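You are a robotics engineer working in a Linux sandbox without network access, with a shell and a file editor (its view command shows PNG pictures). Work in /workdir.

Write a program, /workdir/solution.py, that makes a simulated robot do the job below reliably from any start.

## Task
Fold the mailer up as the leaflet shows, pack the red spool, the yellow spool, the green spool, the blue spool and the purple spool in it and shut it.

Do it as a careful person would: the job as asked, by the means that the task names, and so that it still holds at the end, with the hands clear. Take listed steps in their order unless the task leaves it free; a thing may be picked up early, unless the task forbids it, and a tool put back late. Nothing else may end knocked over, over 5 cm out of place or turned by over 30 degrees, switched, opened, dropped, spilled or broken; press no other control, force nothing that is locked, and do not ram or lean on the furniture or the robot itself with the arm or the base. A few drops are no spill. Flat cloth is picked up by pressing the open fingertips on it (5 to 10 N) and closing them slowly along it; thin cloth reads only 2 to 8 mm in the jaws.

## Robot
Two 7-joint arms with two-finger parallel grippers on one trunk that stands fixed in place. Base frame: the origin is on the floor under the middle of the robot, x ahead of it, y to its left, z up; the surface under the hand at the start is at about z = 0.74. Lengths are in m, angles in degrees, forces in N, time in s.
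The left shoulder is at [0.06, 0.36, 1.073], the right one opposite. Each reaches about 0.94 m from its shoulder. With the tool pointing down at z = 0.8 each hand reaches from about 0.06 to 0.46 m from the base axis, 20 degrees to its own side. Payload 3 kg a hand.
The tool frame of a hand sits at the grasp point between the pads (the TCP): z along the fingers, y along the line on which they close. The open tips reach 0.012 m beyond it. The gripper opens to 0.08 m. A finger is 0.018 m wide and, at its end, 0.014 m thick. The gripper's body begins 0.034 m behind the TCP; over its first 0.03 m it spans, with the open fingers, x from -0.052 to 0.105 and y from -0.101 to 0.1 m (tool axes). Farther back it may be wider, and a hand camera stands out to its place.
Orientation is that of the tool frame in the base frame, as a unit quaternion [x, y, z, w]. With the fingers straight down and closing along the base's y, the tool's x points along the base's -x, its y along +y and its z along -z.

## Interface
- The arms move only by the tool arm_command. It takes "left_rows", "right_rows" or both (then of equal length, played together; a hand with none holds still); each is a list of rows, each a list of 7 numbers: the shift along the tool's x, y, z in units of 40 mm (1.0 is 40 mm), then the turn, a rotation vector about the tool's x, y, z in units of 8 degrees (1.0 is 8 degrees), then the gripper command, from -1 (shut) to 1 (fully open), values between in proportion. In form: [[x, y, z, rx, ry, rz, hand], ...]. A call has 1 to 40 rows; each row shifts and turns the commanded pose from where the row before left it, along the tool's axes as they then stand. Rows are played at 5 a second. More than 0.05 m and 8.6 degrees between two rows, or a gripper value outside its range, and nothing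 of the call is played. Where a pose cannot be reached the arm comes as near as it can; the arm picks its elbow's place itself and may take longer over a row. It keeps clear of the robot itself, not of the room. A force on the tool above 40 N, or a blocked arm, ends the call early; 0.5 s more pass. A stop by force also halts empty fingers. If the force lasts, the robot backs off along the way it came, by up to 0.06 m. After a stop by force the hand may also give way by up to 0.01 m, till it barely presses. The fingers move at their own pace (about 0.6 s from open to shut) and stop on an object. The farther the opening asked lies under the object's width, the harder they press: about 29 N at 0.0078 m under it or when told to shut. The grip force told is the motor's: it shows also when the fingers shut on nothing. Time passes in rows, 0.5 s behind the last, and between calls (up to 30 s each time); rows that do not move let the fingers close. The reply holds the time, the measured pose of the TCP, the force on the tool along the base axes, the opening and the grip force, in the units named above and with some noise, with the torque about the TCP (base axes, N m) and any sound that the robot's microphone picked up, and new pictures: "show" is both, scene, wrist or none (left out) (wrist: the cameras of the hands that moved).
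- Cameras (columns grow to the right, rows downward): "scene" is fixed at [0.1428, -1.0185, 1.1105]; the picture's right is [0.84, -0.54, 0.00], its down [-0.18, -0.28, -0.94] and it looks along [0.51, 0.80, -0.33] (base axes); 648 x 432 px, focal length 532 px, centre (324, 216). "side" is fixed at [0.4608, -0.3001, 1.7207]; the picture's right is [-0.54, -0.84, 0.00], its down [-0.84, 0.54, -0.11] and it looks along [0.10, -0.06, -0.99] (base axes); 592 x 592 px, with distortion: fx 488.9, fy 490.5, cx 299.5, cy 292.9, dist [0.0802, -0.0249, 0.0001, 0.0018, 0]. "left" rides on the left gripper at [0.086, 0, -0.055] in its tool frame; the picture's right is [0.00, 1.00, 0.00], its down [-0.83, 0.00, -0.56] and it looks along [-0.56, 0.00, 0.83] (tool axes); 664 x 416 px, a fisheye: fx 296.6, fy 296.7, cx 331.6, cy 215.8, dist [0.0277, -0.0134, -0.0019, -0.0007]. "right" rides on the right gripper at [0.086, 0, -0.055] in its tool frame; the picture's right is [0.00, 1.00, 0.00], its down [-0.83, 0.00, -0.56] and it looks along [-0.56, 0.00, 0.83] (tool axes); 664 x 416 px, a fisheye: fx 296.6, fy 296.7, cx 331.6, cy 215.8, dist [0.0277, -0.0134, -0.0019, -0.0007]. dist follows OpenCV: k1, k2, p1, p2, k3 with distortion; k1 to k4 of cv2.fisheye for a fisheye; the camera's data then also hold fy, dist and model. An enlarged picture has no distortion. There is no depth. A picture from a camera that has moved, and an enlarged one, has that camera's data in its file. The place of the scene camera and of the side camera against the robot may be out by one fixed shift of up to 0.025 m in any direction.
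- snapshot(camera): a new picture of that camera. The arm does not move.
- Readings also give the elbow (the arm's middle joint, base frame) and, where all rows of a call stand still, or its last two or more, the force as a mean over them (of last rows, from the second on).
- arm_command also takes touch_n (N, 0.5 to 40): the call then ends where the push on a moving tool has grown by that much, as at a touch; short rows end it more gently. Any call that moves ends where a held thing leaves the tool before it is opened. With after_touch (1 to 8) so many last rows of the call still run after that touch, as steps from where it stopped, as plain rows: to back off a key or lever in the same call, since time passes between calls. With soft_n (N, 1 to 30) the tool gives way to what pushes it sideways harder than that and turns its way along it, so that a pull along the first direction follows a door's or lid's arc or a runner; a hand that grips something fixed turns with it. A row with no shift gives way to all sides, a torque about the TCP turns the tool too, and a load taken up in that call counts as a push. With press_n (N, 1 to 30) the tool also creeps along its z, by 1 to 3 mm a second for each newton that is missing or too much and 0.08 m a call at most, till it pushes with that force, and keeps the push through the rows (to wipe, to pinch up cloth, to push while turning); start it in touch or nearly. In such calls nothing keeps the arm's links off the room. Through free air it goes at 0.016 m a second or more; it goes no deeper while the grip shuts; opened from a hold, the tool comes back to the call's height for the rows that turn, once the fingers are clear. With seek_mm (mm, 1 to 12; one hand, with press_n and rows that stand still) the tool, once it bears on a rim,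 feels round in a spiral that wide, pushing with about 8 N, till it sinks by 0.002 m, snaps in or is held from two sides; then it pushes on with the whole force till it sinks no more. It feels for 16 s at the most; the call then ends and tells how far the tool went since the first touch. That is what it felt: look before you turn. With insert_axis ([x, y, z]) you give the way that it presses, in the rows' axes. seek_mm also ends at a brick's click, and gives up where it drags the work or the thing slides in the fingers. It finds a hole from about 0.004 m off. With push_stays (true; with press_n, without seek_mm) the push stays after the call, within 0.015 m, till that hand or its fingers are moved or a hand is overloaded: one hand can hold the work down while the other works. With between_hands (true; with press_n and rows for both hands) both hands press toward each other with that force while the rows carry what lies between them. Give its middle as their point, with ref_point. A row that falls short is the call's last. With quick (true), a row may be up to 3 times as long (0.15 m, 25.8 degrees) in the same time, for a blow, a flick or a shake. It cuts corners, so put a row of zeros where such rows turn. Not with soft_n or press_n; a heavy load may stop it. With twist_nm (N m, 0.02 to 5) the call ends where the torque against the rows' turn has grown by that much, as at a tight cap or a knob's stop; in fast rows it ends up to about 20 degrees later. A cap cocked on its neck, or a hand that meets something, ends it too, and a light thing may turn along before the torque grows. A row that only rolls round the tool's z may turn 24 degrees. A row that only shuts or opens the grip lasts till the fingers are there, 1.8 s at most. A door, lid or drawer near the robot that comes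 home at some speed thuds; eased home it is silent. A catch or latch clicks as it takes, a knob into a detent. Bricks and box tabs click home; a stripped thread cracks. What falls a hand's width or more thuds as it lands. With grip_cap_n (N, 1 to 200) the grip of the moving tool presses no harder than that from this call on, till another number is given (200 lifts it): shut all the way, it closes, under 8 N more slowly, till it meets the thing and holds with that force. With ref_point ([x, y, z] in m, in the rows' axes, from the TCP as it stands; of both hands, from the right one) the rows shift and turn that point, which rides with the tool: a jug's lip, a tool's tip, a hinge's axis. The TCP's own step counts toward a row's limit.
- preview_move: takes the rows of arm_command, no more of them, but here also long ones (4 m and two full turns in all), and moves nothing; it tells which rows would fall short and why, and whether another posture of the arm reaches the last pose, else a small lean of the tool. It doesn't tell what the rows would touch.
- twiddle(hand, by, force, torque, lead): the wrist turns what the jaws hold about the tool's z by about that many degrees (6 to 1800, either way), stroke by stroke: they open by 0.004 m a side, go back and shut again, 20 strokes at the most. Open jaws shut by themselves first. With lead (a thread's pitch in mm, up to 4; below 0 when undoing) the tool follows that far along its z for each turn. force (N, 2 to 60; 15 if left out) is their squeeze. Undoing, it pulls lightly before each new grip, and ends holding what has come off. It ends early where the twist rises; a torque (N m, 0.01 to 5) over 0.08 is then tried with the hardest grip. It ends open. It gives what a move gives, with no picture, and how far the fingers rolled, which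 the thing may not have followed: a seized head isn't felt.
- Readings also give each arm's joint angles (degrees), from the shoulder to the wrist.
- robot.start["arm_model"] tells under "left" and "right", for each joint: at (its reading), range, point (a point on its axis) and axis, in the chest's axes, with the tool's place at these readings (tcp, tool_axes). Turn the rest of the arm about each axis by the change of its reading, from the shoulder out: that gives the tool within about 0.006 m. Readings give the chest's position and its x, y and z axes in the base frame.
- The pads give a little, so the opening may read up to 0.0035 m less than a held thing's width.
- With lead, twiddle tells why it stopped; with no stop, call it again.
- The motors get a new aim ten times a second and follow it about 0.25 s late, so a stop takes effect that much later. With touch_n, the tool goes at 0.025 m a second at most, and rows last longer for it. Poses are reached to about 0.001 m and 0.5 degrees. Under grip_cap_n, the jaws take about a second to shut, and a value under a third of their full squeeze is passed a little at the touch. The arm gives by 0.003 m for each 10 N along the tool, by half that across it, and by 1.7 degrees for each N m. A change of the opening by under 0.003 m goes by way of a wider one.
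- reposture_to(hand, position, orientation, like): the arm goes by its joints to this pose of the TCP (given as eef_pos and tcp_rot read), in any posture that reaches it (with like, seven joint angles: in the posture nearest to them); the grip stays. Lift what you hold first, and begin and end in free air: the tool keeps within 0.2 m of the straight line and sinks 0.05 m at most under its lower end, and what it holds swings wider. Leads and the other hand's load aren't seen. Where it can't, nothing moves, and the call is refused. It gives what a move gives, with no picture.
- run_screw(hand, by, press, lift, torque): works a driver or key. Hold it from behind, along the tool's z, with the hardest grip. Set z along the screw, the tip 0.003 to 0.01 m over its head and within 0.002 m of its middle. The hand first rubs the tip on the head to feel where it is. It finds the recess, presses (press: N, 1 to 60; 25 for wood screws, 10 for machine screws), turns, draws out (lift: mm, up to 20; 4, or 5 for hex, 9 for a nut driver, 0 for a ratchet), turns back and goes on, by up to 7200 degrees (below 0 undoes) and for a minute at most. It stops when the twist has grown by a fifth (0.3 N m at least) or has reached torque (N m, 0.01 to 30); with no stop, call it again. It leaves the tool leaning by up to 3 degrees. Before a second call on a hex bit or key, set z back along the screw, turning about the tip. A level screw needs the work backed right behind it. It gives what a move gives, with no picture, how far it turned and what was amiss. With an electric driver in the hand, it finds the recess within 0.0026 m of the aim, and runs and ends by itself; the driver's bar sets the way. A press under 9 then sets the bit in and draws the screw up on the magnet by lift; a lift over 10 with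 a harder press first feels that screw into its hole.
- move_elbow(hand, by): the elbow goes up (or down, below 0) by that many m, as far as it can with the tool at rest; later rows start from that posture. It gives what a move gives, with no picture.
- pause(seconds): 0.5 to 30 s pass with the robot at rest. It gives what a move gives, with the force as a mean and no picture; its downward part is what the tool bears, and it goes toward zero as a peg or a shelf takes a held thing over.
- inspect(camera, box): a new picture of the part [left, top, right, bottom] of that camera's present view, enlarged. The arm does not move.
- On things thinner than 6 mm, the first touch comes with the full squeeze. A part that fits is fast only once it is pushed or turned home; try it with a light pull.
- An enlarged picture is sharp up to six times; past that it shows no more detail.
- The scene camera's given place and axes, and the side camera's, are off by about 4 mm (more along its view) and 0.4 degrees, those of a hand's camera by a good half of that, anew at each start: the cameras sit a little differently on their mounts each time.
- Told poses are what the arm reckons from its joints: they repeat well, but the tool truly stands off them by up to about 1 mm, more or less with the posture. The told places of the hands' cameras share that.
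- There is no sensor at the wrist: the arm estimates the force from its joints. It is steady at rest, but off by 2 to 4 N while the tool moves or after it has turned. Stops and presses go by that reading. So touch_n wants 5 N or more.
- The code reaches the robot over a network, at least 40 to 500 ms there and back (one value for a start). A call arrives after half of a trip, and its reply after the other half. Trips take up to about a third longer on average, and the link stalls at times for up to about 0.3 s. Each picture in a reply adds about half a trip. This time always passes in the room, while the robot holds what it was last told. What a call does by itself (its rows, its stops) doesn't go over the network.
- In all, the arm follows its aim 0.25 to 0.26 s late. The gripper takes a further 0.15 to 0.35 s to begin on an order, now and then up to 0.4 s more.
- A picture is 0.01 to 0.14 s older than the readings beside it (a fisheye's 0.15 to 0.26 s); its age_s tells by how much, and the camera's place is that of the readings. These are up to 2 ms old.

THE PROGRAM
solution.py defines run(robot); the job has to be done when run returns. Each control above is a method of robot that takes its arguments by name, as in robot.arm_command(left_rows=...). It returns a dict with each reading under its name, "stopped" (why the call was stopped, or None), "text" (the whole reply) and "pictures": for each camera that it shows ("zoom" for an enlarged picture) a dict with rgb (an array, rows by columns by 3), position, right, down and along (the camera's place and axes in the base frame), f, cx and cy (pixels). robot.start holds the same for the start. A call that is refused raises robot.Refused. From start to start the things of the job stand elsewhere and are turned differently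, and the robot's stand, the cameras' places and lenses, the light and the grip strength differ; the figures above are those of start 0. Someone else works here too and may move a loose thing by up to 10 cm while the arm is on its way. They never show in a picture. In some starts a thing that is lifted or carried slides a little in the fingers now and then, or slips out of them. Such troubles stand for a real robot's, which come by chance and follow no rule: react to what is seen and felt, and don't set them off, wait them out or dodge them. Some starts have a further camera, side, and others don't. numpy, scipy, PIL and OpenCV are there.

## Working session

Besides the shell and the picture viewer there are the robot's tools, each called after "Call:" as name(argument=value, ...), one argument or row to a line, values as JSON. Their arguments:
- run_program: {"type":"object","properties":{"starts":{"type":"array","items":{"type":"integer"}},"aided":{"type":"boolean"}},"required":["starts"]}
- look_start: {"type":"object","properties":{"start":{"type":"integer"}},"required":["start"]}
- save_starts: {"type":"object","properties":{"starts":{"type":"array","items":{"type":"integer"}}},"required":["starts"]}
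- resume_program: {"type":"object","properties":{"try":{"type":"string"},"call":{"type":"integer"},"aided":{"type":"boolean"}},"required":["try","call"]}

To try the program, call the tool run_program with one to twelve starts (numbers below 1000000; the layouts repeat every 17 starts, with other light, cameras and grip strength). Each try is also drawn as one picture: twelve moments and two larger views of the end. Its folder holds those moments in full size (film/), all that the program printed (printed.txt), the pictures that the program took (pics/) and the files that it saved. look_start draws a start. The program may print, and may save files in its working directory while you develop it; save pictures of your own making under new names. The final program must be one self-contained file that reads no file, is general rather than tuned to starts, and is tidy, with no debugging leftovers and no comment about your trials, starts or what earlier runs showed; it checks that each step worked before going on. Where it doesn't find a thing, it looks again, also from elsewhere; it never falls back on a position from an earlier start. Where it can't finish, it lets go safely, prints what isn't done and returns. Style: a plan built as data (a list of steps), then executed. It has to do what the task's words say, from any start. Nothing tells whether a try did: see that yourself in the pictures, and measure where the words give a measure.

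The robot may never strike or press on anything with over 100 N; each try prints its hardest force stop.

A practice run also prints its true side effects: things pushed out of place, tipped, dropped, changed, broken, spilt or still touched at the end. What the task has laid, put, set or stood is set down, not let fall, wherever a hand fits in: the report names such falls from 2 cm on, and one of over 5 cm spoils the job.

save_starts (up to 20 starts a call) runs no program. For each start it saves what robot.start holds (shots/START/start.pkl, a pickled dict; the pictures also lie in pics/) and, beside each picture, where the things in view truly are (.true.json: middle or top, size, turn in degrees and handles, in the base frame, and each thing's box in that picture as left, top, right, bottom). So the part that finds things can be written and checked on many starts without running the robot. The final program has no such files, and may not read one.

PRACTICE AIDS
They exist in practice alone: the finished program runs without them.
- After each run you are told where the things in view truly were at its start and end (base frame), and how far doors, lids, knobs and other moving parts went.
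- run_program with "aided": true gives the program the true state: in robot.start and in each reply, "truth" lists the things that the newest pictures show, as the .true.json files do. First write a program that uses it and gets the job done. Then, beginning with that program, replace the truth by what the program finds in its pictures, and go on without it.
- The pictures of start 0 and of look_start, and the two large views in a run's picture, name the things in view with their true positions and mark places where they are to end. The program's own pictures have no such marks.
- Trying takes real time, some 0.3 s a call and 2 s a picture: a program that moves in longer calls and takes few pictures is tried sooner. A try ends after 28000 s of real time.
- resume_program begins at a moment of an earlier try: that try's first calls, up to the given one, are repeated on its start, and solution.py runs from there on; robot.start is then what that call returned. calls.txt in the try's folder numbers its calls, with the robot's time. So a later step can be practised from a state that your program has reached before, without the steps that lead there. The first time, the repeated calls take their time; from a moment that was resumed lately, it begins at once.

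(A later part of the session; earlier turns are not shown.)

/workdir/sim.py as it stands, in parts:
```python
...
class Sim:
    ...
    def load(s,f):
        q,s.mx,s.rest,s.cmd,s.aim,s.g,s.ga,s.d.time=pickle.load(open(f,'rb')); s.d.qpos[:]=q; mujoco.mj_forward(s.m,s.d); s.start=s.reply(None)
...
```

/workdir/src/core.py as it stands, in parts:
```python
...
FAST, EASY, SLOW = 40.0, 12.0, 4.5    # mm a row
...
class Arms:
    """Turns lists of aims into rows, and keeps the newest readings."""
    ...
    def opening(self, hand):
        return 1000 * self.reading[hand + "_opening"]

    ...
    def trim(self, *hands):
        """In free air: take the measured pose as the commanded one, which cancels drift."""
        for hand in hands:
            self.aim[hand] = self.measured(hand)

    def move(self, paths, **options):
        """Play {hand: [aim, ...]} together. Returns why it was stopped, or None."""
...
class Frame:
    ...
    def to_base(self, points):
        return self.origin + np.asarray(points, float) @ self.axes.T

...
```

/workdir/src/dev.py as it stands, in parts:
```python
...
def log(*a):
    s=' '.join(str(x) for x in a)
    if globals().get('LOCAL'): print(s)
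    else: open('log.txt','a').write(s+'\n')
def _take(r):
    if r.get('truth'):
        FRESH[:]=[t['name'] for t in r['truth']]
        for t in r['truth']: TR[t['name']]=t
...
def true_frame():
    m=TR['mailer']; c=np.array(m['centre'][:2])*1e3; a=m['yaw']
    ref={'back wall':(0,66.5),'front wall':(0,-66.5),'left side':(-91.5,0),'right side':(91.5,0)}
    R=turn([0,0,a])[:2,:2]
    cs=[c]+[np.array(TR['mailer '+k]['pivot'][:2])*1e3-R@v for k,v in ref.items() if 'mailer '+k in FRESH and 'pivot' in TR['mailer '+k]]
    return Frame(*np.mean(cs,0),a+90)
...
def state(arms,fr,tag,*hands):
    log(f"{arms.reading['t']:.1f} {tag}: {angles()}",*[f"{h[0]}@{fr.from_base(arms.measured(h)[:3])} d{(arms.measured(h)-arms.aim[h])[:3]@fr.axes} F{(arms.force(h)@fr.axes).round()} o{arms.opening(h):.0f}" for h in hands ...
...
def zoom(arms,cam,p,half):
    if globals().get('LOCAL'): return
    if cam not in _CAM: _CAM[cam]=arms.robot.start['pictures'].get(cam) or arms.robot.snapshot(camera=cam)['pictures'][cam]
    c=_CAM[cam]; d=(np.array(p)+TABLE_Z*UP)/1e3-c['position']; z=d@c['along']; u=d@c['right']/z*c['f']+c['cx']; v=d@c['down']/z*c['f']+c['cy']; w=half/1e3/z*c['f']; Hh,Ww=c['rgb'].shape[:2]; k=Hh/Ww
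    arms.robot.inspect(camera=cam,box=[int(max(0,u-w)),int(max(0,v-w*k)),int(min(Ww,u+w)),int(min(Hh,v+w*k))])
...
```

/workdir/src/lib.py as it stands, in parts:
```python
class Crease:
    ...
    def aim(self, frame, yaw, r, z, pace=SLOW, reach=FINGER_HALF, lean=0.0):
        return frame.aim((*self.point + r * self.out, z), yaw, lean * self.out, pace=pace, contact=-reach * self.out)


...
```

```bash
cd /workdir && cat src/lib.py && cat src/dev.py && ls src && for f in e8 e9 e11 e12 e13; do echo "=== $f"; cat src/$f.py 2>/dev/null || cat $f.py; done
```

```text
class Crease:
    """A crease that lies on the table: a point of it, the way out to the panel's edge, and how far that is."""

    def __init__(self, point, out, length):
        self.point, self.out, self.length = np.array(point, float), np.array(out, float), length

    def aim(self, frame, yaw, r, z, pace=SLOW, reach=FINGER_HALF, lean=0.0):
        return frame.aim((*self.point + r * self.out, z), yaw, lean * self.out, pace=pace, contact=-reach * self.out)


def hold(A, fr, hand, x, y, lean=12, yaw=90, over=60):
    s = SIDE[hand]
    at = lambda z, pace: fr.aim((x, y, z), yaw * s, lean=(lean * s, 0), pace=pace, contact=(FINGER_HALF * s, 0))
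    A.move({hand: [changed(A.aim[hand], z=over), at(over, FAST), at(12, 25)]})
    A.trim(hand)
    A.move({hand: [at(-5, SLOW)]})


def lift_edge(A, fr, hand, crease, yaw, reach=FINGER_HALF, top=55, bite=4.5):
    L = crease.length
    at = lambda r, z, pace=SLOW: crease.aim(fr, yaw, r, z, pace, reach)
    A.move({hand: [changed(A.aim[hand], z=60), at(L + 6, 60, FAST), at(L + 6, 6, 30)]})
    A.trim(hand)
    R = L - bite
    A.move({hand: [at(L + 4, -.3), at(R, -.3), at(R, -.3)] + [at(R * cos(a), R * sin(a) - .3) for a in np.arange(5, top + 1, 5)]})


def fold_over(A, fr, hand, crease, yaw, end, reach=FINGER_HALF, top=55):
    L = crease.length
    at = lambda r, z, pace=EASY: crease.aim(fr, yaw, r, z, pace, reach)
    path = [at((L + 5) * cos(a), max(2, L * sin(a) - 5)) for a in (top - 12, top - 28, 10)]
    path += [at((L - 2) * cos(a), max(2, L * sin(a) - 10)) for a in np.arange(20, 91, 10)]
    R = L - 10
    path += [at(R * cos(a) + 1.4 * sin(a), 1.4 + R * sin(a) - 1.4 * cos(a)) for a in np.linspace(90, end, int((end - 90) / 8) + 2)[1:]]
    A.move({hand: path})


def fold_ear(A, fr, hand, e, end=165, wait=0):
    """e: -1 front, +1 back."""
    s = SIDE[hand]
    def round_(a, z=8, pace=EASY, R=33):
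        u, v = R * sin(a) - 1.4 * cos(a), R * cos(a) + 1.4 * sin(a)
        lean = s * np.interp(a, [70, 130], [15, 0]), e * 17
        return fr.aim((s * (91.5 - u), e * (63.2 + v), z + 6), 90 * s, lean, pace=pace, contact=(s * 9 * np.clip((a - 90) / 20, -1, 1), -e * FINGER))
    A.move({hand: [changed(A.aim[hand], z=65), round_(-35, 60, FAST, 45), round_(-35, 8, 30, 45)] + [round_(a) for a in (0, 20, 45, 70, 110, 130, 150, end) if a <= end]})
    state(A, fr, ' swept', hand)
    if wait: A.wait(wait)
    A.move({hand: [round_(a) for a in (140, 110, 70, 50) if a < end] + [round_(50, 60, FAST)]})
    state(A, fr, ' ear', hand)

# ---- development helpers (aided) ----
np.set_printoptions(precision=1,suppress=True,linewidth=200)
TR={}; FRESH=[]; LOG=[]
def log(*a):
    s=' '.join(str(x) for x in a)
    if globals().get('LOCAL'): print(s)
    else: open('log.txt','a').write(s+'\n')
def _take(r):
    if r.get('truth'):
        FRESH[:]=[t['name'] for t in r['truth']]
        for t in r['truth']: TR[t['name']]=t
_note=Arms.note
def note(self,r):
    _take(r)
    if r.get('stopped') and 'as was asked' not in r['stopped']: log('  STOP',r['stopped'][:200])
    extra=[l for l in r.get('text','').split('\n') if l and not l.startswith(('t:','left_','right_','chest','left joints','right joints','stopped in','stops so far')) and 'times; it has' not in l]
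    if extra: log('  TEXT',' / '.join(extra)[:300])
    _note(self,r)
    if r.get('stopped') and 'as was asked' not in r['stopped'] and not globals().get('GO_ON'): raise Trouble('stop')
    if 'out of reach' in r.get('text','') and not globals().get('GO_ON'): raise Trouble('reach')
    return r
Arms.note=note
def true_frame():
    m=TR['mailer']; c=np.array(m['centre'][:2])*1e3; a=m['yaw']
    ref={'back wall':(0,66.5),'front wall':(0,-66.5),'left side':(-91.5,0),'right side':(91.5,0)}
    R=turn([0,0,a])[:2,:2]
    cs=[c]+[np.array(TR['mailer '+k]['pivot'][:2])*1e3-R@v for k,v in ref.items() if 'mailer '+k in FRESH and 'pivot' in TR['mailer '+k]]
    return Frame(*np.mean(cs,0),a+90)
def angles():
    m=TR.get('mailer')
    if not m: return ''
    return ' '.join(f"{''.join(w[0] for w in k.split()[1:])}={v['now']:.0f}" for k,v in sorted(TR.items()) if 'now' in v and k in FRESH and abs(v['now'])>.6)+f" |{m['centre'][0]*1e3:.0f},{m['centre'][1]*1e3:.0f},{m['centre'][2]*1e3-740:.0f} y{m['yaw']:.0f} t{m['tilt']}"
def state(arms,fr,tag,*hands):
    log(f"{arms.reading['t']:.1f} {tag}: {angles()}",*[f"{h[0]}@{fr.from_base(arms.measured(h)[:3])} d{(arms.measured(h)-arms.aim[h])[:3]@fr.axes} F{(arms.force(h)@fr.axes).round()} o{arms.opening(h):.0f}" for h in hands])
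_CAM={}
def zoom(arms,cam,p,half):
    if globals().get('LOCAL'): return
    if cam not in _CAM: _CAM[cam]=arms.robot.start['pictures'].get(cam) or arms.robot.snapshot(camera=cam)['pictures'][cam]
    c=_CAM[cam]; d=(np.array(p)+TABLE_Z*UP)/1e3-c['position']; z=d@c['along']; u=d@c['right']/z*c['f']+c['cx']; v=d@c['down']/z*c['f']+c['cy']; w=half/1e3/z*c['f']; Hh,Ww=c['rgb'].shape[:2]; k=Hh/Ww
    arms.robot.inspect(camera=cam,box=[int(max(0,u-w)),int(max(0,v-w*k)),int(min(Ww,u+w)),int(min(Hh,v+w*k))])
def run(robot):
    import traceback
    try: main(robot)
    except Trouble as e: log('TROUBLE',e,[(f.name,f.lineno) for f in traceback.extract_tb(e.__traceback__)])
    except Exception: log(traceback.format_exc()[-600:])
def wzoom(arms,hand,p,w=60):
    c=arms.robot.snapshot(camera=hand)['pictures'][hand]; d=(np.array(p)+TABLE_Z*UP)/1e3-c['position']; q=np.array([d@c['right'],d@c['down']]); r=np.hypot(*q); u,v=q/r*np.arctan2(r,d@c['along'])*c['f']+[c['cx'],c['cy']]
    arms.robot.inspect(camera=hand,box=[int(max(0,u-w)),int(max(0,v-w*.63)),int(min(664,u+w)),int(min(416,v+w*.63))])
core.py
dev.py
lib.py
=== e8
def run(robot):
    A=Arms(robot); _take(robot.start); fr=true_frame()
    g=lambda f,h,gap,z,pace=FAST:f.aim((SIDE[h]*(145.5+gap),0,z),90*SIDE[h],opening=70,pace=pace)
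    A.move({'right':[changed(A.aim['right'],z=50),g(fr,'right',5,50),g(fr,'right',5,8)],'left':[A.aim['left'],g(fr,'left',5,50),g(fr,'left',5,8)]}); state(A,fr,'hover',*HANDS); A.trim(*HANDS)
    A.move({h:[g(fr,h,5,.7,SLOW),g(fr,h,-2,.7,3)] for h in HANDS}); state(A,fr,'sq',*HANDS)
    to=Frame(470,-200,0); mid=Frame(*(fr.pose+to.pose)/2)
    for a,b in((fr,mid),(mid,to)):
        A.move({h:[g(Frame(*p),h,-2,.7) for p in np.linspace(a.pose,b.pose,11)[1:]] for h in HANDS}); state(A,b,'carry',*HANDS)
    A.move({h:[g(to,h,6,.7,SLOW),g(to,h,6,50)] for h in HANDS}); state(A,to,'rel',*HANDS)
    fr=true_frame(); log(fr.pose)
    def hold(h,x,y):
        s=SIDE[h]; at=lambda z,p:fr.aim((x,y,z),90*s,lean=(12*s,0),pace=p,contact=(6*s,0))
        A.move({h:[changed(A.aim[h],z=50),at(50,FAST),at(10,20),at(-5,SLOW)]}); state(A,fr,'hold',h)
    def stroke(tag,h,hinge,n,L,yaw,reach,top,dl,z0=-.3,o=0,roll=0):
        hinge=np.array(hinge,float); n=np.array(n,float); fr=true_frame()
        at=lambda r,z,p=SLOW:fr.aim((*(hinge+n*r),z),yaw,lean=n*roll,contact=-n*reach,opening=o,pace=p)
        A.move({h:[at(L+7,50,FAST),at(L+7,6,FAST)]}); A.trim(h)
        A.move({h:[at(L+4,z0),at(L-dl,z0),at(L-dl,z0)]+[at((L-dl)*cos(a),z0+(L-dl)*sin(a)) for a in np.arange(5,top+1,5)]}); state(A,fr,tag,h)
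        zoom(A,'scene',A.measured(h)[:3],70)
        A.move({h:[at((L+4)*cos(a),(L-dl)*sin(a)+3,EASY) for a in (top*.66,top*.33,0)]+[at(L+7,50,FAST)]}); state(A,fr,' rel')
    hold('left',-40,0); stroke('A side','right',(91.5,0),(1,0),45,90,9,50,6)
    hold('left',-60,185); stroke('B wing','right',(87,185),(1,0),37.3,0,-30,50,3.5,o=60,roll=4,z0=.7)
    A.move({'left':[changed(A.aim['left'],z=50),fr.aim((-150,185,50),-90)]})
    hold('right',60,185); stroke('A wing','left',(-87,185),(-1,0),37.3,-90,9,50,4.5)
    hold('right',50,0); stroke('C side','left',(-91.5,0),(-1,0),45,0,14.5,50,3.5)
=== e9
def front(A):
    fr=true_frame(); h='right'
    A.move({h:[changed(A.aim[h],z=60),fr.aim((100,-150,60),90),fr.aim((15,-185,60),90)]})
    hold(A,fr,'left',-60,35,0); fr=true_frame(); state(A,fr,'hold','left')
    c=Crease((15,-66.5),(0,-1),95.5); L=95.5
    at=lambda r,z,pace=SLOW:c.aim(fr,90,r,z,pace,FINGER)
    A.move({h:[at(L+6,6,30)]}); A.trim(h)
    R=lambda a:L-4.5-.08*a
    A.move({h:[at(L+4,-.3),at(R(0),-.3),at(R(0),-.3)]+[at(R(a)*cos(a),R(a)*sin(a)-.3,6) for a in np.arange(3,61,3)]}); state(A,fr,'lift',h)
    if TR['mailer front wall']['now']<20: return
    A.move({h:[at((L+6)*cos(a),L*sin(a)-5,EASY) for a in (50,35,20)]}); state(A,fr,'rel',h)
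    hold(A,fr,'left',-75,100); fr=true_frame(); state(A,fr,'hold','left')
    lead=lambda y,z,o=50,pace=8:fr.aim((0,y-FINGER-o/2,z),90,opening=o,pace=pace)
    A.move({h:[lead(-190,25,0,FAST),lead(-165,25)]})
    for P in ([(-150,28),(-135,48),(-118,64),(-97,75)],[(-80,79),(-66,79)],[(-45,75)],[(-28,64),(-20,49)],[(-22,35)],[(-25,17)]):
        A.move({h:[lead(*p) for p in P]}); state(A,fr,str(P[-1]),h)
    zoom(A,'scene',fr.to_base((0,-50,30)),120)
    for o in (30,18,9):
        A.move({h:[fr.aim((0,-63,17),90,opening=o)]}); state(A,fr,f'o{o}',h); log(A.reading['right_finger_force'])
    A.move({h:[fr.aim((0,-63,17),90,opening=30)]}); state(A,fr,f'open',h)
def run(robot):
    A=Arms(robot); _take(robot.start); fr=true_frame()
    for h in ('right','left'):
        s=SIDE[h]; c=Crease((91.5*s,0),(s,0),45)
        if h=='left': A.move({'left':[changed(A.aim['left'],z=60),fr.aim((-150,0,60),-90)]})
        hold(A,fr,OTHER[h],-s*50,0); fr=true_frame()
        lift_edge(A,fr,h,c,90*s); state(A,fr,'lift',h)
        if TR[f'mailer {h} side']['now']<20: return
        fold_over(A,fr,h,c,90*s,142); state(A,fr,'over',*HANDS)
        A.wait(8 if h=='left' else 3); state(A,fr,'held',h)
        A.move({h:[c.aim(fr,90*s,35*cos(a),35*sin(a),EASY) for a in (120,100,80,50)]+[c.aim(fr,90*s,25,60,FAST)]}); state(A,fr,'rest',h)
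    for h in ('left','right'):
        s=SIDE[h]
        if h=='right':
            A.move({'right':[changed(A.aim['right'],z=65),fr.aim((130,100,65),90)]}); hold(A,fr,OTHER[h],-s*55,0)
        fr=true_frame()
        for e in (1,-1): fold_ear(A,fr,h,e,165,2*(e<0))
    front(A)
=== e11
def front(A):
    fr=true_frame(); h='right'
    A.move({h:[changed(A.aim[h],z=60),fr.aim((100,-150,60),90),fr.aim((15,-185,60),90)]})
    hold(A,fr,'left',-60,35,0); fr=true_frame(); state(A,fr,'hold','left')
    c=Crease((15,-66.5),(0,-1),95.5); L=95.5
    at=lambda r,z,pace=SLOW:c.aim(fr,90,r,z,pace,FINGER)
    A.move({h:[at(L+6,6,30)]}); A.trim(h)
    R=lambda a:L-4.5-.08*a
    A.move({h:[at(L+4,-.3),at(R(0),-.3),at(R(0),-.3)]+[at(R(a)*cos(a),R(a)*sin(a)-.3,6) for a in np.arange(3,61,3)]}); state(A,fr,'lift',h)
    if TR['mailer front wall']['now']<20: return
    A.move({h:[at((L+6)*cos(a),L*sin(a)-5,EASY) for a in (50,35,20)]}); state(A,fr,'rel',h)
    hold(A,fr,'left',-75,100); fr=true_frame(); state(A,fr,'hold','left')
    lead=lambda y,z,o=50,pace=8:fr.aim((0,y-FINGER-o/2,z),90,opening=o,pace=pace)
    A.move({h:[lead(-190,18,0,FAST),lead(-165,18)]})
    for P in ([(-157,20),(-147,40),(-130,58),(-114,68),(-95,74)],[(-80,78),(-66,79)],[(-45,75)],[(-28,64)],[(-20,49)],[(-22,35)],[(-25,17)]):
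        stop=A.move({h:[lead(*p) for p in P]},**({'touch_n':18} if P[0][1]<40 and len(P)==1 else {})); state(A,fr,str(P[-1]),h)
        if stop: return
    zoom(A,'scene',fr.to_base((0,-50,30)),120)
    for o in (30,18,12,7):
        A.move({h:[fr.aim((0,-63,17),90,opening=o)]}); state(A,fr,f'o{o}',h); log(A.reading['right_finger_force'])
    A.move({h:[fr.aim((0,-63,17),90,opening=30)]}); state(A,fr,f'open',h)
def main(robot):
    A=Arms(robot); _take(robot.start); fr=true_frame()
    A.move({'right':[changed(A.aim['right'],z=25)]}); A.trim('right')
    for h in ('left','right'):
        s=SIDE[h]
        if h=='right':
            A.move({'right':[changed(A.aim['right'],z=65),fr.aim((130,100,65),90)]})
        hold(A,fr,OTHER[h],-s*70,0,over=60 if h=='right' else 15)
        fr=true_frame()
        for e in (1,-1): fold_ear(A,fr,h,e,165 if e>0 else 125+8*s,2*(e>0))
    front(A)
=== e12
def main(robot):
    A=Arms(robot); _take(robot.start); fr=true_frame(); h='right'
    back=lambda y,z,o,pace=SLOW:fr.aim((0,y+o/2,z),90,opening=o,pace=pace)
    A.move({h:[back(*p) for p in ((-73,49,38),(-72,40,38),(-68.5,28,38),(-68,21,29),(-68,12,29))]}); state(A,fr,'down',h)
    for p in ((-68,9,22),(-66,9.5,6),(-66,9.5,6),(-71,7,26),(-66,7.5,6),(-66,8,6)):
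        A.move({h:[back(*p)]*3}); state(A,fr,str(p),h); log(A.reading['right_finger_force'])
    zoom(A,'scene',fr.to_base((60,-55,40)),50)
    A.move({h:[fr.aim((0,-63,9),90,opening=30)]*3}); state(A,fr,f'open',h)
=== e13
def main(robot):
    A=Arms(robot); _take(robot.start); fr=true_frame(); h='right'
    back=lambda y,z,o,pace=SLOW:fr.aim((0,y+o/2,z),90,opening=o,pace=pace)
    A.move({h:[back(*p) for p in ((-73,49,38),(-72,40,38),(-68.5,28,38),(-68,21,29),(-68,12,29),(-68,9,22),(-68,9,22))]})
    A.move({h:[back(-66,9.5,6)]*4}); state(A,fr,'pinch',h)
    A.move({h:[back(-78,9.5,30)]*2+[back(-78,60,30,FAST)]}); A.trim(h); fr=true_frame()
    A.move({h:[back(-63,60,0),back(-63,53,0)]}); state(A,fr,'over',h)
    for z in (46,42,38):
        A.move({h:[back(-63,z,0)]}); state(A,fr,f'seat{z}',h)
    A.move({h:[back(-63,60,0,EASY)],'left':[changed(A.aim['left'],z=60)]}); A.trim(*HANDS); state(A,fr,'seated',h); fr=true_frame()
    A.move({h:[fr.aim((150,100,60),90)]})
    for h in ('right','left'):
        s=SIDE[h]; c=Crease((87*s,185),(s,0),37.3)
        if h=='left': A.move({'left':[changed(A.aim['left'],z=60),fr.aim((-140,185,60),-90)]})
        hold(A,fr,OTHER[h],-s*62,185); fr=true_frame()
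        lift_edge(A,fr,h,c,90*s); state(A,fr,'lift',h)
        if TR[f'mailer {h} lid wing']['now']<20: return
        fold_over(A,fr,h,c,90*s,170); state(A,fr,'over',h)
        A.wait(3)
        A.move({h:[c.aim(fr,90*s,30*cos(a),30*sin(a),EASY) for a in (150,120,100,80,60)]+[c.aim(fr,90*s,15,60,FAST)]}); state(A,fr,'rest',h)
    h='right'; c=Crease((45,235),(0,1),36)
    A.move({h:[changed(A.aim[h],z=60),fr.aim((60,280,60),90)]})
    hold(A,fr,'left',-62,185); fr=true_frame()
    lift_edge(A,fr,h,c,90,FINGER); state(A,fr,'lift',h)
    if TR[f'mailer lid flap']['now']<20: return
    fold_over(A,fr,h,c,90,180,FINGER); state(A,fr,'over',h); A.wait(5)
    A.move({h:[c.aim(fr,90,30*cos(a),30*sin(a),EASY,FINGER) for a in (150,120,100,80,60)]+[c.aim(fr,90,15,60,FAST,FINGER)]}); state(A,fr,'rest',h)
    A.move({'left':[changed(A.aim['left'],z=70),fr.aim((-100,0,70),-60),fr.aim((-20,-70,70),0)]})
```

View /workdir/start0/pics/000_scene.png

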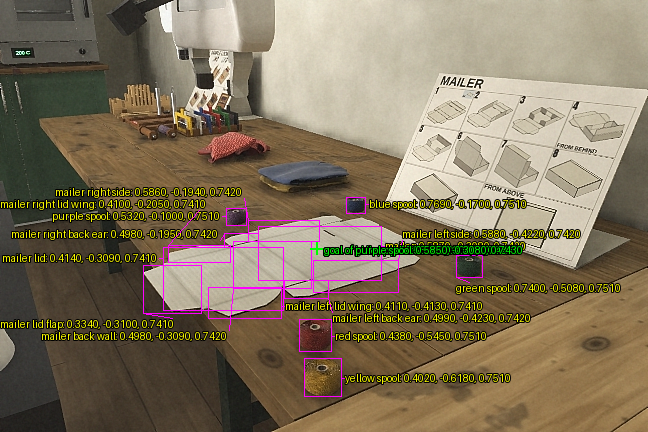

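```bash
cd /workdir && ls tmp runs shots shots/9 shots/9/pics && cat tab.py mont.py lg calls geo.py && python3 tab.py; nproc; free -g
```

```text
runs:
002_start0
003_start0
004_start0
005_start0
006_start0
008_start9
009_start9
010_start9
011_start9
012_start9
013_start9
014_start9
015_start9
016_start9
017_start9
018_start9
019_start9
020_start9
021_start9
022_start9
023_start9
024_start9
025_start9
026_start9

shots:
0
1
10
1000
11
12
13
14
15
16
17
18
2
27
3
4
5
54321
6
7
8
9
999999

shots/9:
pics
start.pkl

shots/9/pics:
000_left.json
000_left.png
000_left.true.json
000_right.json
000_right.png
000_right.true.json
000_scene.json
000_scene.png
000_scene.true.json
000_side.json
000_side.png
000_side.true.json

tmp:
a.png
b.png
ears.pk
scenes.png
sides.png
import json,glob,numpy as np,pickle
exec(open('src/core.py').read())
def truth(n):
    T={}
    for f in glob.glob(f'shots/{n}/pics/*.true.json'):
        d=json.load(open(f))
        for t in (d if isinstance(d,list) else d['things']): T[t['name']]=t
    return T
if __name__=='__main__':
  np.set_printoptions(precision=0,suppress=True)
  for n in range(17):
    T=truth(n); m=T['mailer']; fr=Frame(m['centre'][0]*1e3,m['centre'][1]*1e3,m['yaw']+90)
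    L=fr.to_base([-146,48,0]); c=fr.to_base([0,53,0]); s=pickle.load(open(f'shots/{n}/start.pkl','rb'))
    print(n,fr.pose,'mid',c[:2],'Ld',int(np.hypot(L[0]-60,L[1]-360)),*[k[0]+str(np.array(T[k+' spool']['centre'][:2])*1e3) for k in('red','yellow','green','blue','purple') if k+' spool' in T],'side' in s['pictures'],[k for k in T if 'mailer' not in k and 'spool' not in k])
import sys,glob,cv2,numpy as np,os
# usage: mont.py [run|-] pattern cols width [from to]
run=sys.argv[1]; run=sorted(glob.glob('runs/*'))[-1] if run=='-' else glob.glob(f'runs/{run}*')[0]
fs=sorted(glob.glob(f'{run}/{sys.argv[2]}.png')); cols=int(sys.argv[3]); w=int(sys.argv[4])
if len(sys.argv)>5: fs=[fs[int(i)] for i in sys.argv[5].split(',')] if ',' in sys.argv[5] else fs[int(sys.argv[5]):int(sys.argv[6]) if len(sys.argv)>6 else None]
ims=[]
for f in fs:
    a=cv2.imread(f); a=cv2.resize(a,(w,int(a.shape[0]*w/a.shape[1])),interpolation=cv2.INTER_AREA); cv2.putText(a,os.path.basename(f)[:-4],(3,14),0,.45,(0,255,255),1); ims.append(a)
rows=[]
for i in range(0,len(ims),cols):
    r=ims[i:i+cols]; h=max(a.shape[0] for a in r); o=np.zeros((h,w*cols,3),'u1')
    for j,a in enumerate(r): o[:a.shape[0],j*w:j*w+w]=a
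    rows.append(o)
cv2.imwrite('tmp/a.png',np.vstack(rows)); print(run,len(fs))
#!/bin/bash
cat $(ls -d /workdir/runs/${1}* | tail -1)/log.txt | sed 's/  */ /g; s/\[ /[/g; s/\. / /g; s/\.\]/]/g'
#!/bin/sh
d=$(ls -d /workdir/runs/${1:-}* | tail -1); echo $d; tail -n ${2:-40} $d/calls.txt | tr '\n' ';' | sed 's/ s arm_command//g'; echo
import pickle,json,glob,numpy as np,collections,cv2
A=collections.defaultdict(list)
for s in range(17):
    T={}
    for f in glob.glob(f'shots/{s}/pics/*.true.json'):
        for t in json.load(open(f))['things']: T[t['name']]=t
    m=T['mailer'];a=np.radians(m['yaw']);R=np.array([[np.cos(a),-np.sin(a),0],[np.sin(a),np.cos(a),0],[0,0,1]]);c=np.array(m['centre']);c[2]=.74
    for k,v in T.items():
        if 'pivot' in v:
            A[k].append(np.r_[R.T@(v['pivot']-c),R.T@(v['centre']-c),R.T@v['axis']/1000,R.T@(v['handles'][0]-c) if 'handles' in v else [0,0,0]])
np.set_printoptions(precision=1,suppress=True,linewidth=200)
for k,v in sorted(A.items()): print(k,len(v),np.mean(v,0)*1000)
for s in (3,):
    for t in json.load(open(f'shots/{s}/pics/000_side.true.json'))['things']:
        if 'shut_open' in t: print(t['name'],t['shut_open'])
im=cv2.imread('runs/002_start0/pics/015_zoom.png');c=json.load(open('runs/002_start0/pics/015_zoom.json'))
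a=np.radians(90.4);S=3.5
u,v=np.meshgrid(np.arange(-160,160,1/S),np.arange(290,-190,-1/S))
P=np.stack([.587+(u*np.cos(a)-v*np.sin(a))/1e3,-.308+(u*np.sin(a)+v*np.cos(a))/1e3,u*0+.743],-1)-c['position']
z=P@c['along'];x=P@c['right']/z*c['f']+c['cx'];y=P@c['down']/z*c['f']+c['cy']
o=cv2.remap(im,x.astype('f'),y.astype('f'),cv2.INTER_CUBIC)
cv2.imwrite('tmp/a.png',o)
0 [ 587. -308.  180.] mid [ 534. -308.] Ld 944 r[ 438. -545.] y[ 402. -618.] g[ 740. -508.] b[ 769. -170.] p[ 532. -100.] True []
1 [ 451. -361.  -29.] mid [ 497. -387.] Ld 796 r[ 606. -561.] y[ 467. -573.] g[ 375. -566.] b[ 711. -266.] p[ 515. -152.] True ['folded blue t-shirt']
2 [ 544. -447.  -33.] mid [ 588. -476.] Ld 932 r[ 377. -587.] y[ 449. -624.] g[ 522. -638.] b[ 675. -292.] p[ 587. -195.] True ['folded blue t-shirt', 'folded yellow t-shirt']
3 [ 465. -346.  -16.] mid [ 516. -361.] Ld 759 r[ 540. -533.] y[ 314. -585.] g[ 464. -546.] b[ 618. -138.] p[ 477. -128.] True []
4 [ 587. -380.    3.] mid [ 640. -377.] Ld 819 r[ 352. -516.] y[ 621. -616.] g[ 451. -551.] b[522. -64.] p[ 444. -237.] True ['folded blue t-shirt']
5 [ 584. -377.   35.] mid [ 627. -347.] Ld 760 r[ 468. -554.] y[ 396. -531.] g[ 587. -588.] b[ 612. -154.] p[ 476. -188.] True ['folded blue t-shirt', 'folded yellow t-shirt']
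6 [ 490. -440.    1.] mid [ 543. -439.] Ld 807 r[ 494. -636.] y[ 640. -627.] g[ 374. -618.] b[ 555. -247.] p[ 635. -197.] True ['folded blue t-shirt', 'folded yellow t-shirt']
7 [ 529. -430.    9.] mid [ 581. -422.] Ld 806 r[ 423. -673.] y[ 356. -597.] g[ 678. -599.] b[ 481. -254.] p[ 610. -153.] True ['folded blue t-shirt', 'folded yellow t-shirt']
8 [ 534. -403.    5.] mid [ 587. -398.] Ld 797 r[ 391. -581.] y[ 681. -585.] g[ 595. -618.] b[ 577. -198.] p[498. -95.] True ['folded blue t-shirt', 'folded yellow t-shirt']
9 [ 538. -371.   21.] mid [ 587. -352.] Ld 744 r[ 544. -568.] y[ 657. -544.] g[ 420. -554.] b[ 515. -116.] p[619. -74.] True []
10 [ 647. -359.  -27.] mid [ 694. -383.] Ld 925 r[ 789. -521.] y[ 515. -538.] g[ 712. -536.] b[ 776. -133.] p[632. -46.] True []
11 [ 593. -320.   22.] mid [ 642. -300.] Ld 742 r[ 451. -486.] y[ 518. -505.] g[ 643. -509.] b[ 473. -162.] p[ 595. -114.] True ['dobby lag']
12 [ 453. -404.    2.] mid [ 506. -402.] Ld 754 r[ 384. -607.] y[ 451. -630.] g[ 568. -577.] b[ 529. -220.] p[ 624. -222.] True ['folded blue t-shirt', 'folded yellow t-shirt']
13 [ 638. -323.   19.] mid [ 688. -306.] Ld 782 r[ 615. -530.] y[ 461. -483.] g[ 737. -511.] b[ 524. -137.] p[690. -71.] True ['dobby lag']
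14 [ 518. -468.   32.] mid [ 563. -440.] Ld 798 r[ 350. -667.] y[ 599. -631.] g[ 665. -657.] b[ 525. -258.] p[ 599. -190.] True []
15 [ 524. -366.   -4.] mid [ 577. -370.] Ld 783 r[ 421. -538.] y[ 639. -544.] g[ 516. -542.] b[607. -81.] p[ 536. -123.] True []
16 [ 546. -307.  159.] mid [ 497. -288.] Ld 877 r[ 652. -541.] y[ 749. -528.] g[ 534. -510.] b[590. -87.] p[ 785. -151.] True []
2
               total        used        free      shared  buff/cache   available
Mem:               3           0           3           0           0           3
Swap:              0           0           0
```

```bash
cd /workdir && ls runs/002_start0/pics | head -50; python3 mont.py 002 'pics/*zoom' 3 500; python3 - <<'E'
import json
d=json.load(open('shots/9/pics/000_side.true.json'))
for t in d['things']: print(json.dumps(t)[:420])
print([k for k in d])
E
```

```text
000_left.json
000_left.png
000_right.json
000_right.png
000_scene.json
000_scene.png
000_side.json
000_side.png
001_zoom.json
001_zoom.png
002_zoom.json
002_zoom.png
003_zoom.json
003_zoom.png
004_zoom.json
004_zoom.png
005_zoom.json
005_zoom.png
006_zoom.json
006_zoom.png
007_zoom.json
007_zoom.png
008_zoom.json
008_zoom.png
009_zoom.json
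009_zoom.png
010_zoom.json
010_zoom.png
011_zoom.json
011_zoom.png
012_zoom.json
012_zoom.png
013_zoom.json
013_zoom.png
014_zoom.json
014_zoom.png
015_zoom.json
015_zoom.png
016_zoom.json
016_zoom.png
017_zoom.json
017_zoom.png
runs/002_start0 17
{"name": "mailer", "centre": [0.538, -0.371, 0.741], "size": [0.183, 0.133, 0.003], "yaw": -69.0, "tilt": 0, "foot_top_z": [0.74, 0.743], "box": [286, 275, 415, 415]}
{"name": "red spool", "centre": [0.544, -0.568, 0.751], "size": [0.038, 0.038, 0.022], "yaw": -3.0, "tilt": 0, "foot_top_z": [0.74, 0.762], "box": [428, 251, 453, 277]}
{"name": "mailer inside", "top": [0.539, -0.371, 0.743], "size": [0.156, 0.096], "yaw": -69.0}
{"name": "yellow spool", "centre": [0.657, -0.544, 0.751], "size": [0.038, 0.038, 0.022], "yaw": -110.0, "tilt": 0, "foot_top_z": [0.74, 0.762], "box": [371, 211, 396, 236]}
{"name": "green spool", "centre": [0.42, -0.554, 0.751], "size": [0.038, 0.038, 0.022], "yaw": 93.0, "tilt": 0, "foot_top_z": [0.74, 0.762], "box": [475, 316, 502, 339]}
{"name": "blue spool", "centre": [0.515, -0.116, 0.751], "size": [0.038, 0.038, 0.022], "yaw": 23.0, "tilt": 0, "foot_top_z": [0.74, 0.762]}
{"name": "purple spool", "centre": [0.619, -0.074, 0.751], "size": [0.038, 0.038, 0.022], "yaw": -94.0, "tilt": 0, "foot_top_z": [0.74, 0.762], "box": [154, 408, 181, 433]}
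{"name": "mailer right front ear", "centre": [0.492, -0.51, 0.741], "handles": [[0.47, -0.514, 0.741]], "moves": "turns", "axis": [-0.35, 0.94, 0.0], "pivot": [0.519, -0.501, 0.741], "now": -0.0, "shut_open": [90.0, 0.0], "box": [414, 292, 455, 330]}
{"name": "mailer inner wall", "centre": [0.406, -0.421, 0.741], "handles": [[0.393, -0.426, 0.741]], "moves": "turns", "axis": [-0.35, 0.94, 0.0], "pivot": [0.427, -0.413, 0.741], "now": 0.0, "shut_open": [90.0, 0.0], "box": [392, 332, 468, 444]}
{"name": "mailer wall top", "centre": [0.43, -0.412, 0.741], "moves": "turns", "axis": [-0.35, 0.94, 0.0], "pivot": [0.433, -0.411, 0.741], "now": -0.0, "shut_open": [90.0, 0.0], "box": [388, 330, 443, 431]}
{"name": "mailer left back ear", "centre": [0.581, -0.233, 0.741], "handles": [[0.602, -0.235, 0.741]], "moves": "turns", "axis": [0.35, -0.94, 0.0], "pivot": [0.556, -0.242, 0.741], "now": 0.0, "shut_open": [90.0, 0.0], "box": [249, 357, 287, 395]}
{"name": "mailer left side", "centre": [0.497, -0.264, 0.741], "moves": "turns", "axis": [0.94, 0.35, 0.0], "pivot": [0.505, -0.286, 0.741], "now": 0.0, "shut_open": [90.0, 0.0], "box": [272, 371, 359, 439]}
{"name": "mailer front wall", "centre": [0.454, -0.403, 0.741], "moves": "turns", "axis": [-0.35, 0.94, 0.0], "pivot": [0.475, -0.395, 0.741], "now": -0.0, "shut_open": [90.0, 0.0], "box": [360, 315, 442, 431]}
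{"name": "mailer right side", "centre": [0.578, -0.478, 0.741], "moves": "turns", "axis": [-0.94, -0.35, 0.0], "pivot": [0.57, -0.457, 0.741], "now": 0.0, "shut_open": [90.0, 0.0], "box": [344, 254, 426, 314]}
{"name": "mailer left lid wing", "centre": [0.666, -0.212, 0.741], "handles": [[0.671, -0.197, 0.741]], "moves": "turns", "axis": [0.94, 0.35, 0.0], "pivot": [0.669, -0.229, 0.741], "now": 0.0, "shut_open": [90.0, 0.0], "box": [195, 319, 259, 360]}
{"name": "mailer left front ear", "centre": [0.412, -0.297, 0.741], "handles": [[0.394, -0.313, 0.741]], "moves": "turns", "axis": [-0.35, 0.94, 0.0], "pivot": [0.438, -0.286, 0.741], "now": -0.0, "shut_open": [90.0, 0.0], "box": [346, 415, 392, 452]}
['time_s', 'things']
```

View /workdir/tmp/a.png

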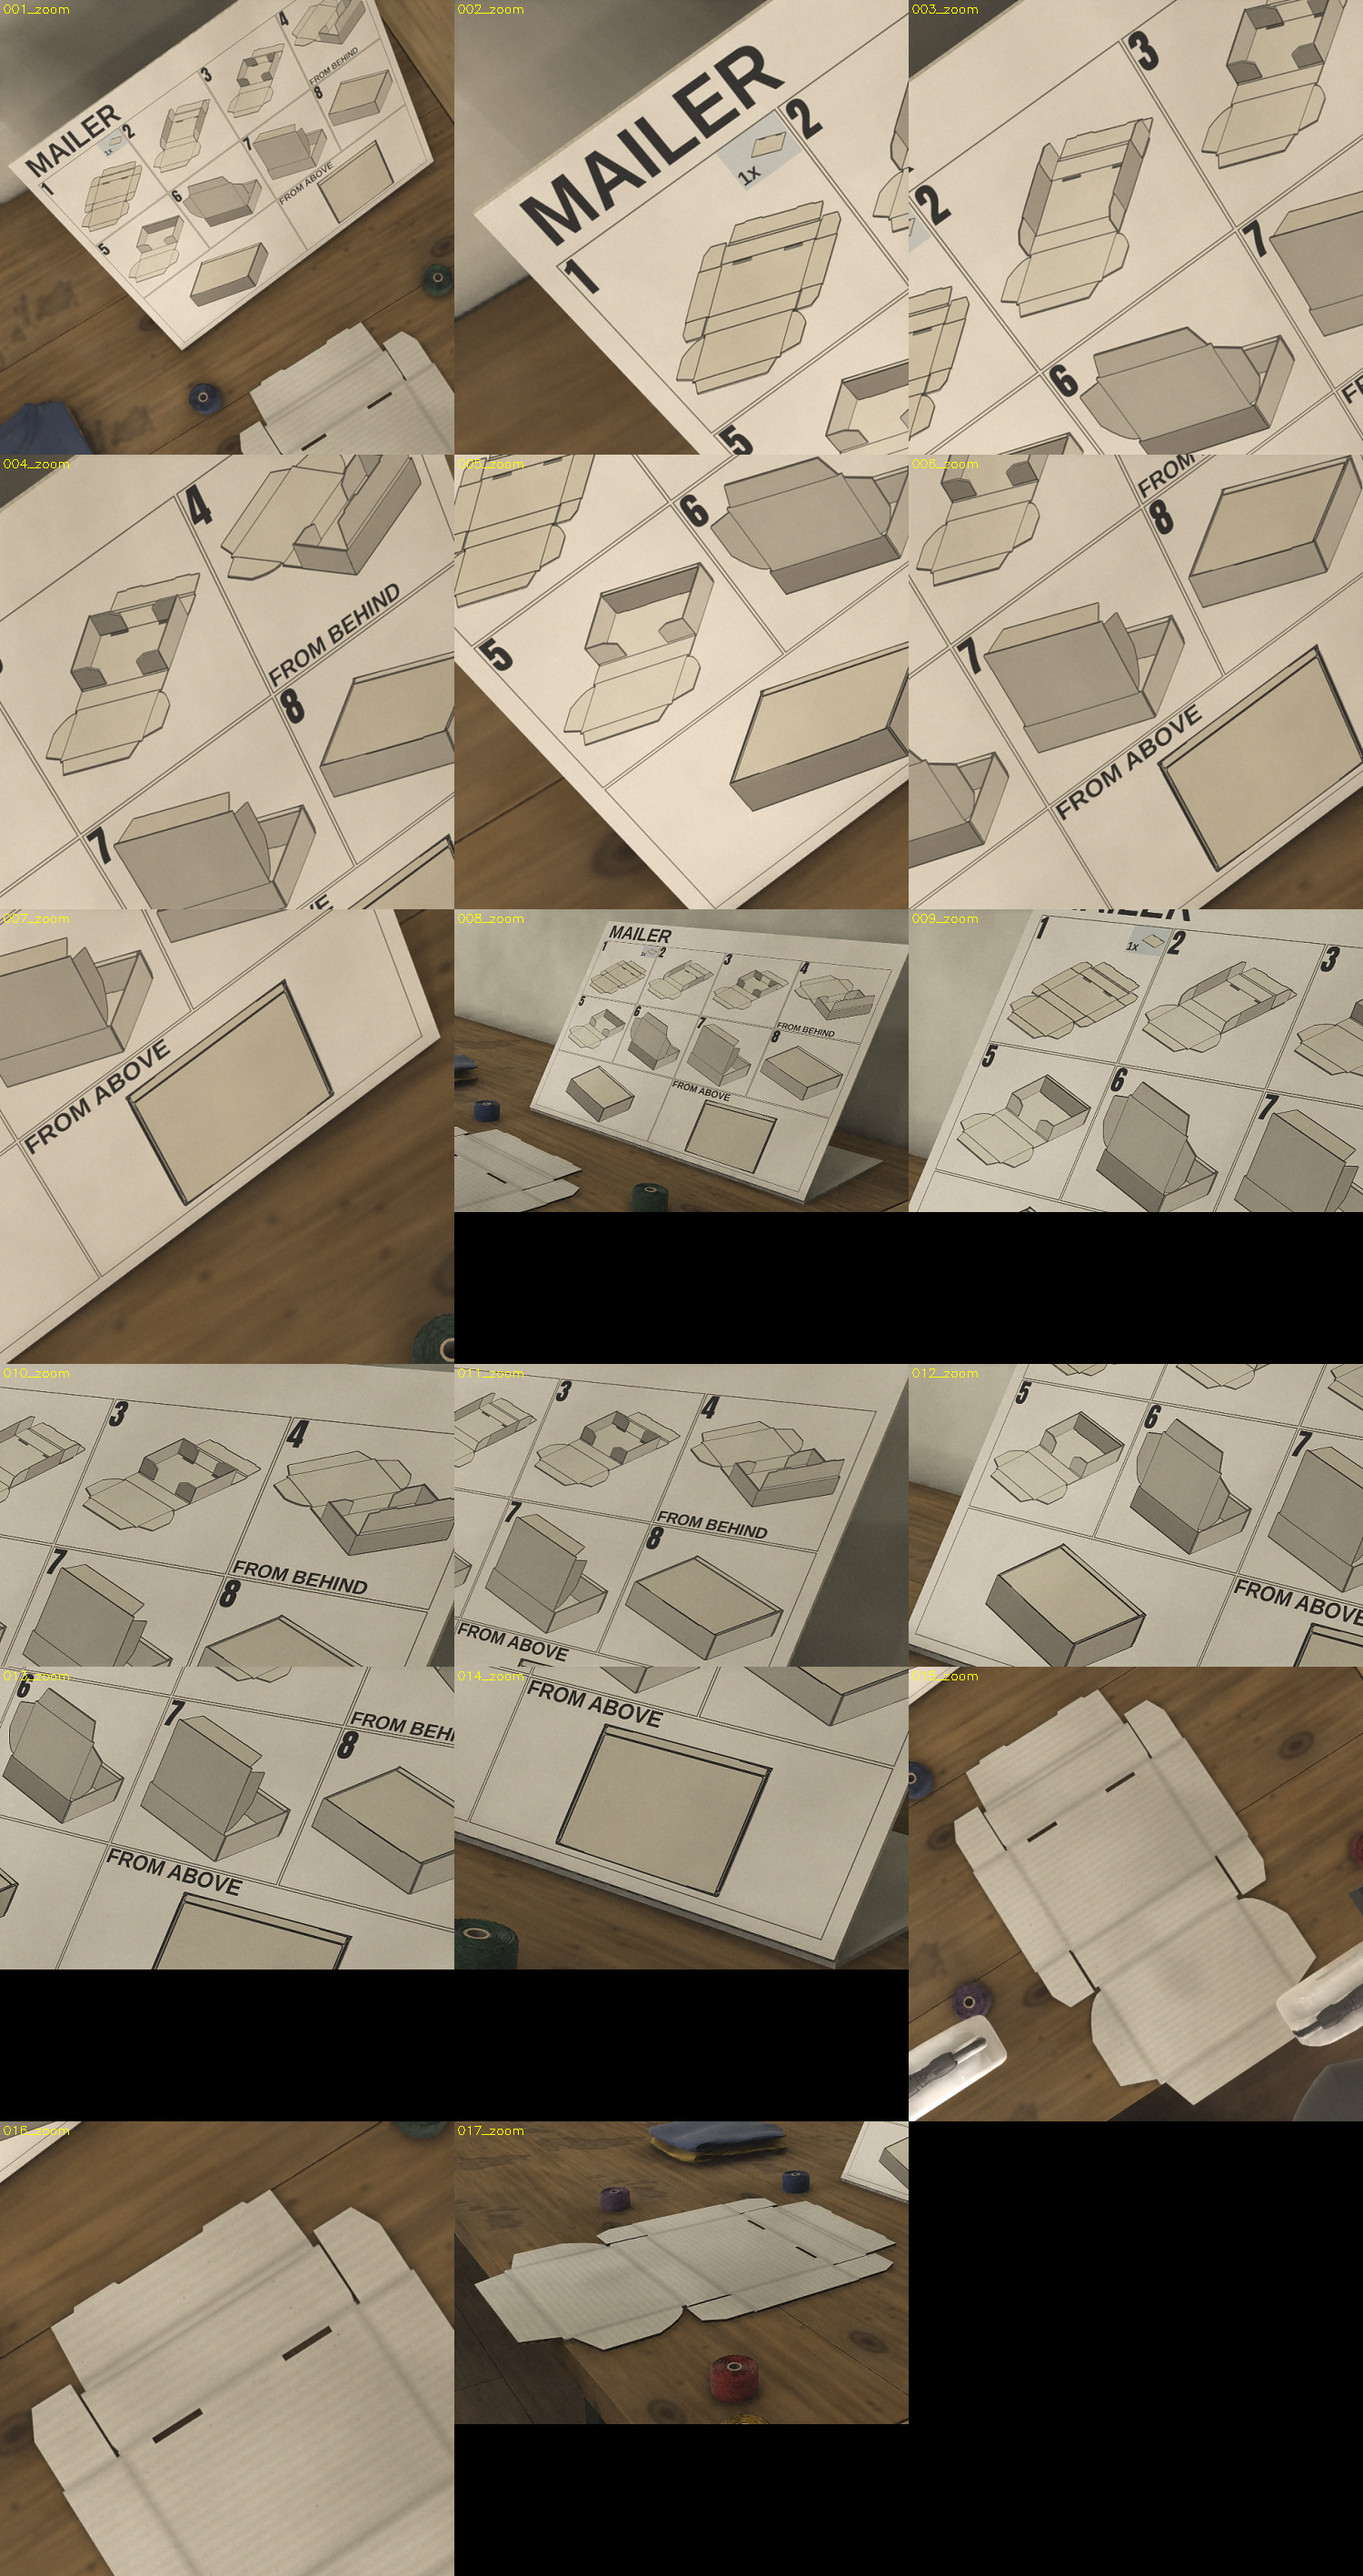

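```bash
cd /workdir && cat > e14.py <<'E'
def main(robot):
    A=Arms(robot); _take(robot.start); fr=true_frame(); h='right'
    back=lambda y,z,o,pace=SLOW:fr.aim((0,y+o/2,z),90,opening=o,pace=pace)
    A.move({h:[back(*p) for p in ((-73,49,38),(-72,40,38),(-68.5,28,38),(-68,21,31),(-68,7,31))]}); state(A,fr,'down',h)
    for p in ((-68,7,22),(-66,8,6)):
        A.move({h:[back(*p)]*3}); state(A,fr,str(p),h)
    if A.opening(h)>12:
        for p in ((-70,6,26),(-66,6,0)):
            A.move({h:[back(*p)]*3}); state(A,fr,str(p),h)
        if A.opening(h)>12: return
    A.move({h:[back(-78,9.5,30)]*3+[back(-78,62,30,25)]}); A.trim(h); fr=true_frame(); state(A,fr,'up',h)
    zoom(A,'scene',fr.to_base((60,-55,30)),60)
    A.move({h:[back(-62,62,0)]*4+[back(-62,54,0)]}); state(A,fr,'over',h)
    for z in (47,44,41,38):
        A.move({h:[back(-62,z,0)]}); state(A,fr,f'seat{z}',h)
    A.move({h:[back(-62,62,0,EASY)]}); A.trim(h); state(A,fr,'seated',h)
    zoom(A,'scene',fr.to_base((60,-55,30)),60)
    log(A.reading['right_joint angles'],A.reading['left_joint angles'])
E
./mk e14.py
```

```text
(no output)
```

Call:
resume_program(
  try="020_start9",
  call=59,
  aided=true,
)

```text
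start 9: the program ran to its end; ended at 183 s after 15 calls; force stops 0; side effects: sample box back is still touched; picture: runs/027_start9/film.png
truly, at the start (base frame, m): mailer middle [0.538, -0.371, 0.741], turned -69.0 degrees; red spool middle [0.544, -0.568, 0.751], turned -3.0 degrees; mailer inside top [0.539, -0.371, 0.743], turned -69.0 degrees; yellow spool middle [0.657, -0.544, 0.751], turned -110.0 degrees; green spool middle [0.42, -0.554, 0.751], turned 93.0 degrees; blue spool middle [0.515, -0.116, 0.751], turned 23.0 degrees; purple spool middle [0.619, -0.074, 0.751], turned -94.0 degrees; mailer right front ear middle [0.492, -0.51, 0.741], turned to -0.0 degrees (shut 90.0, open 0.0); mailer inner wall middle [0.406, -0.421, 0.741], turned to 0.0 degrees (shut 90.0, open 0.0); mailer wall top middle [0.43, -0.412, 0.741], turned to -0.0 degrees (shut 90.0, open 0.0); mailer left back ear middle [0.581, -0.233, 0.741], turned to 0.0 degrees (shut 90.0, open 0.0); mailer left side middle [0.497, -0.264, 0.741], turned to 0.0 degrees (shut 90.0, open 0.0); mailer front wall middle [0.454, -0.403, 0.741], turned to -0.0 degrees (shut 90.0, open 0.0); mailer right side middle [0.578, -0.478, 0.741], turned to 0.0 degrees (shut 90.0, open 0.0); mailer left lid wing middle [0.666, -0.212, 0.741], turned to 0.0 degrees (shut 90.0, open 0.0); mailer left front ear middle [0.412, -0.297, 0.741], turned to -0.0 degrees (shut 90.0, open 0.0)
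truly, at the end (base frame, m): mailer middle [0.479, -0.205, 0.742], turned -90.0 degrees; red spool middle [0.544, -0.568, 0.751], turned -3.0 degrees; mailer inside top [0.481, -0.205, 0.743], turned -90.0 degrees; yellow spool middle [0.657, -0.544, 0.751], turned -110.0 degrees; green spool middle [0.42, -0.554, 0.751], turned 93.0 degrees; blue spool middle [0.45, 0.081, 0.751], turned 23.0 degrees; purple spool middle [0.559, 0.08, 0.751], turned -94.0 degrees; mailer wall top middle [0.416, -0.204, 0.787], turned to 89.4 degrees (shut 90.0, open 0.0); mailer left back ear middle [0.543, -0.139, 0.764], turned to 91.0 degrees (shut 90.0, open 0.0); mailer inner wall middle [0.42, -0.204, 0.764], turned to 89.7 degrees (shut 90.0, open 0.0); mailer front wall middle [0.413, -0.204, 0.764], turned to 89.3 degrees (shut 90.0, open 0.0); mailer back wall middle [0.569, -0.205, 0.741], turned to -0.0 degrees (shut 90.0, open 0.0); mailer left front ear middle [0.416, -0.141, 0.764], turned to 89.6 degrees (shut 90.0, open 0.0); mailer right front ear middle [0.416, -0.268, 0.764], turned to 89.6 degrees (shut 90.0, open 0.0); mailer left lid wing middle [0.656, -0.102, 0.742], turned to 0.3 degrees (shut 90.0, open 0.0); mailer left side middle [0.48, -0.113, 0.764], turned to 89.2 degrees (shut 90.0, open 0.0)
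truly, parts that move: mailer right front ear turns from 90 (shut) to 0 (open) degrees: -0 at the start, -0 to 94.4 on the way, 89.6 at the end; mailer inner wall turns from 90 (shut) to 0 (open) degrees: 0 at the start, 0 to 109 on the way, 89.7 at the end; mailer wall top turns from 90 (shut) to 0 (open) degrees: -0 at the start, -0 to 96.2 on the way, 89.4 at the end; mailer left back ear turns from 90 (shut) to 0 (open) degrees: 0 at the start, 0 to 91.3 on the way, 91 at the end; mailer left side turns from 90 (shut) to 0 (open) degrees: 0 at the start, 0 to 89.9 on the way, 89.2 at the end; mailer front wall turns from 90 (shut) to 0 (open) degrees: -0 at the start, -0 to 90.8 on the way, 89.3 at the end; mailer right side turns from 90 (shut) to 0 (open) degrees: 0 at the start, 0 to 0 on the way, 0 at the end; mailer left lid wing turns from 90 (shut) to 0 (open) degrees: 0 at the start, 0 to 0.3 on the way, 0.3 at the end
```

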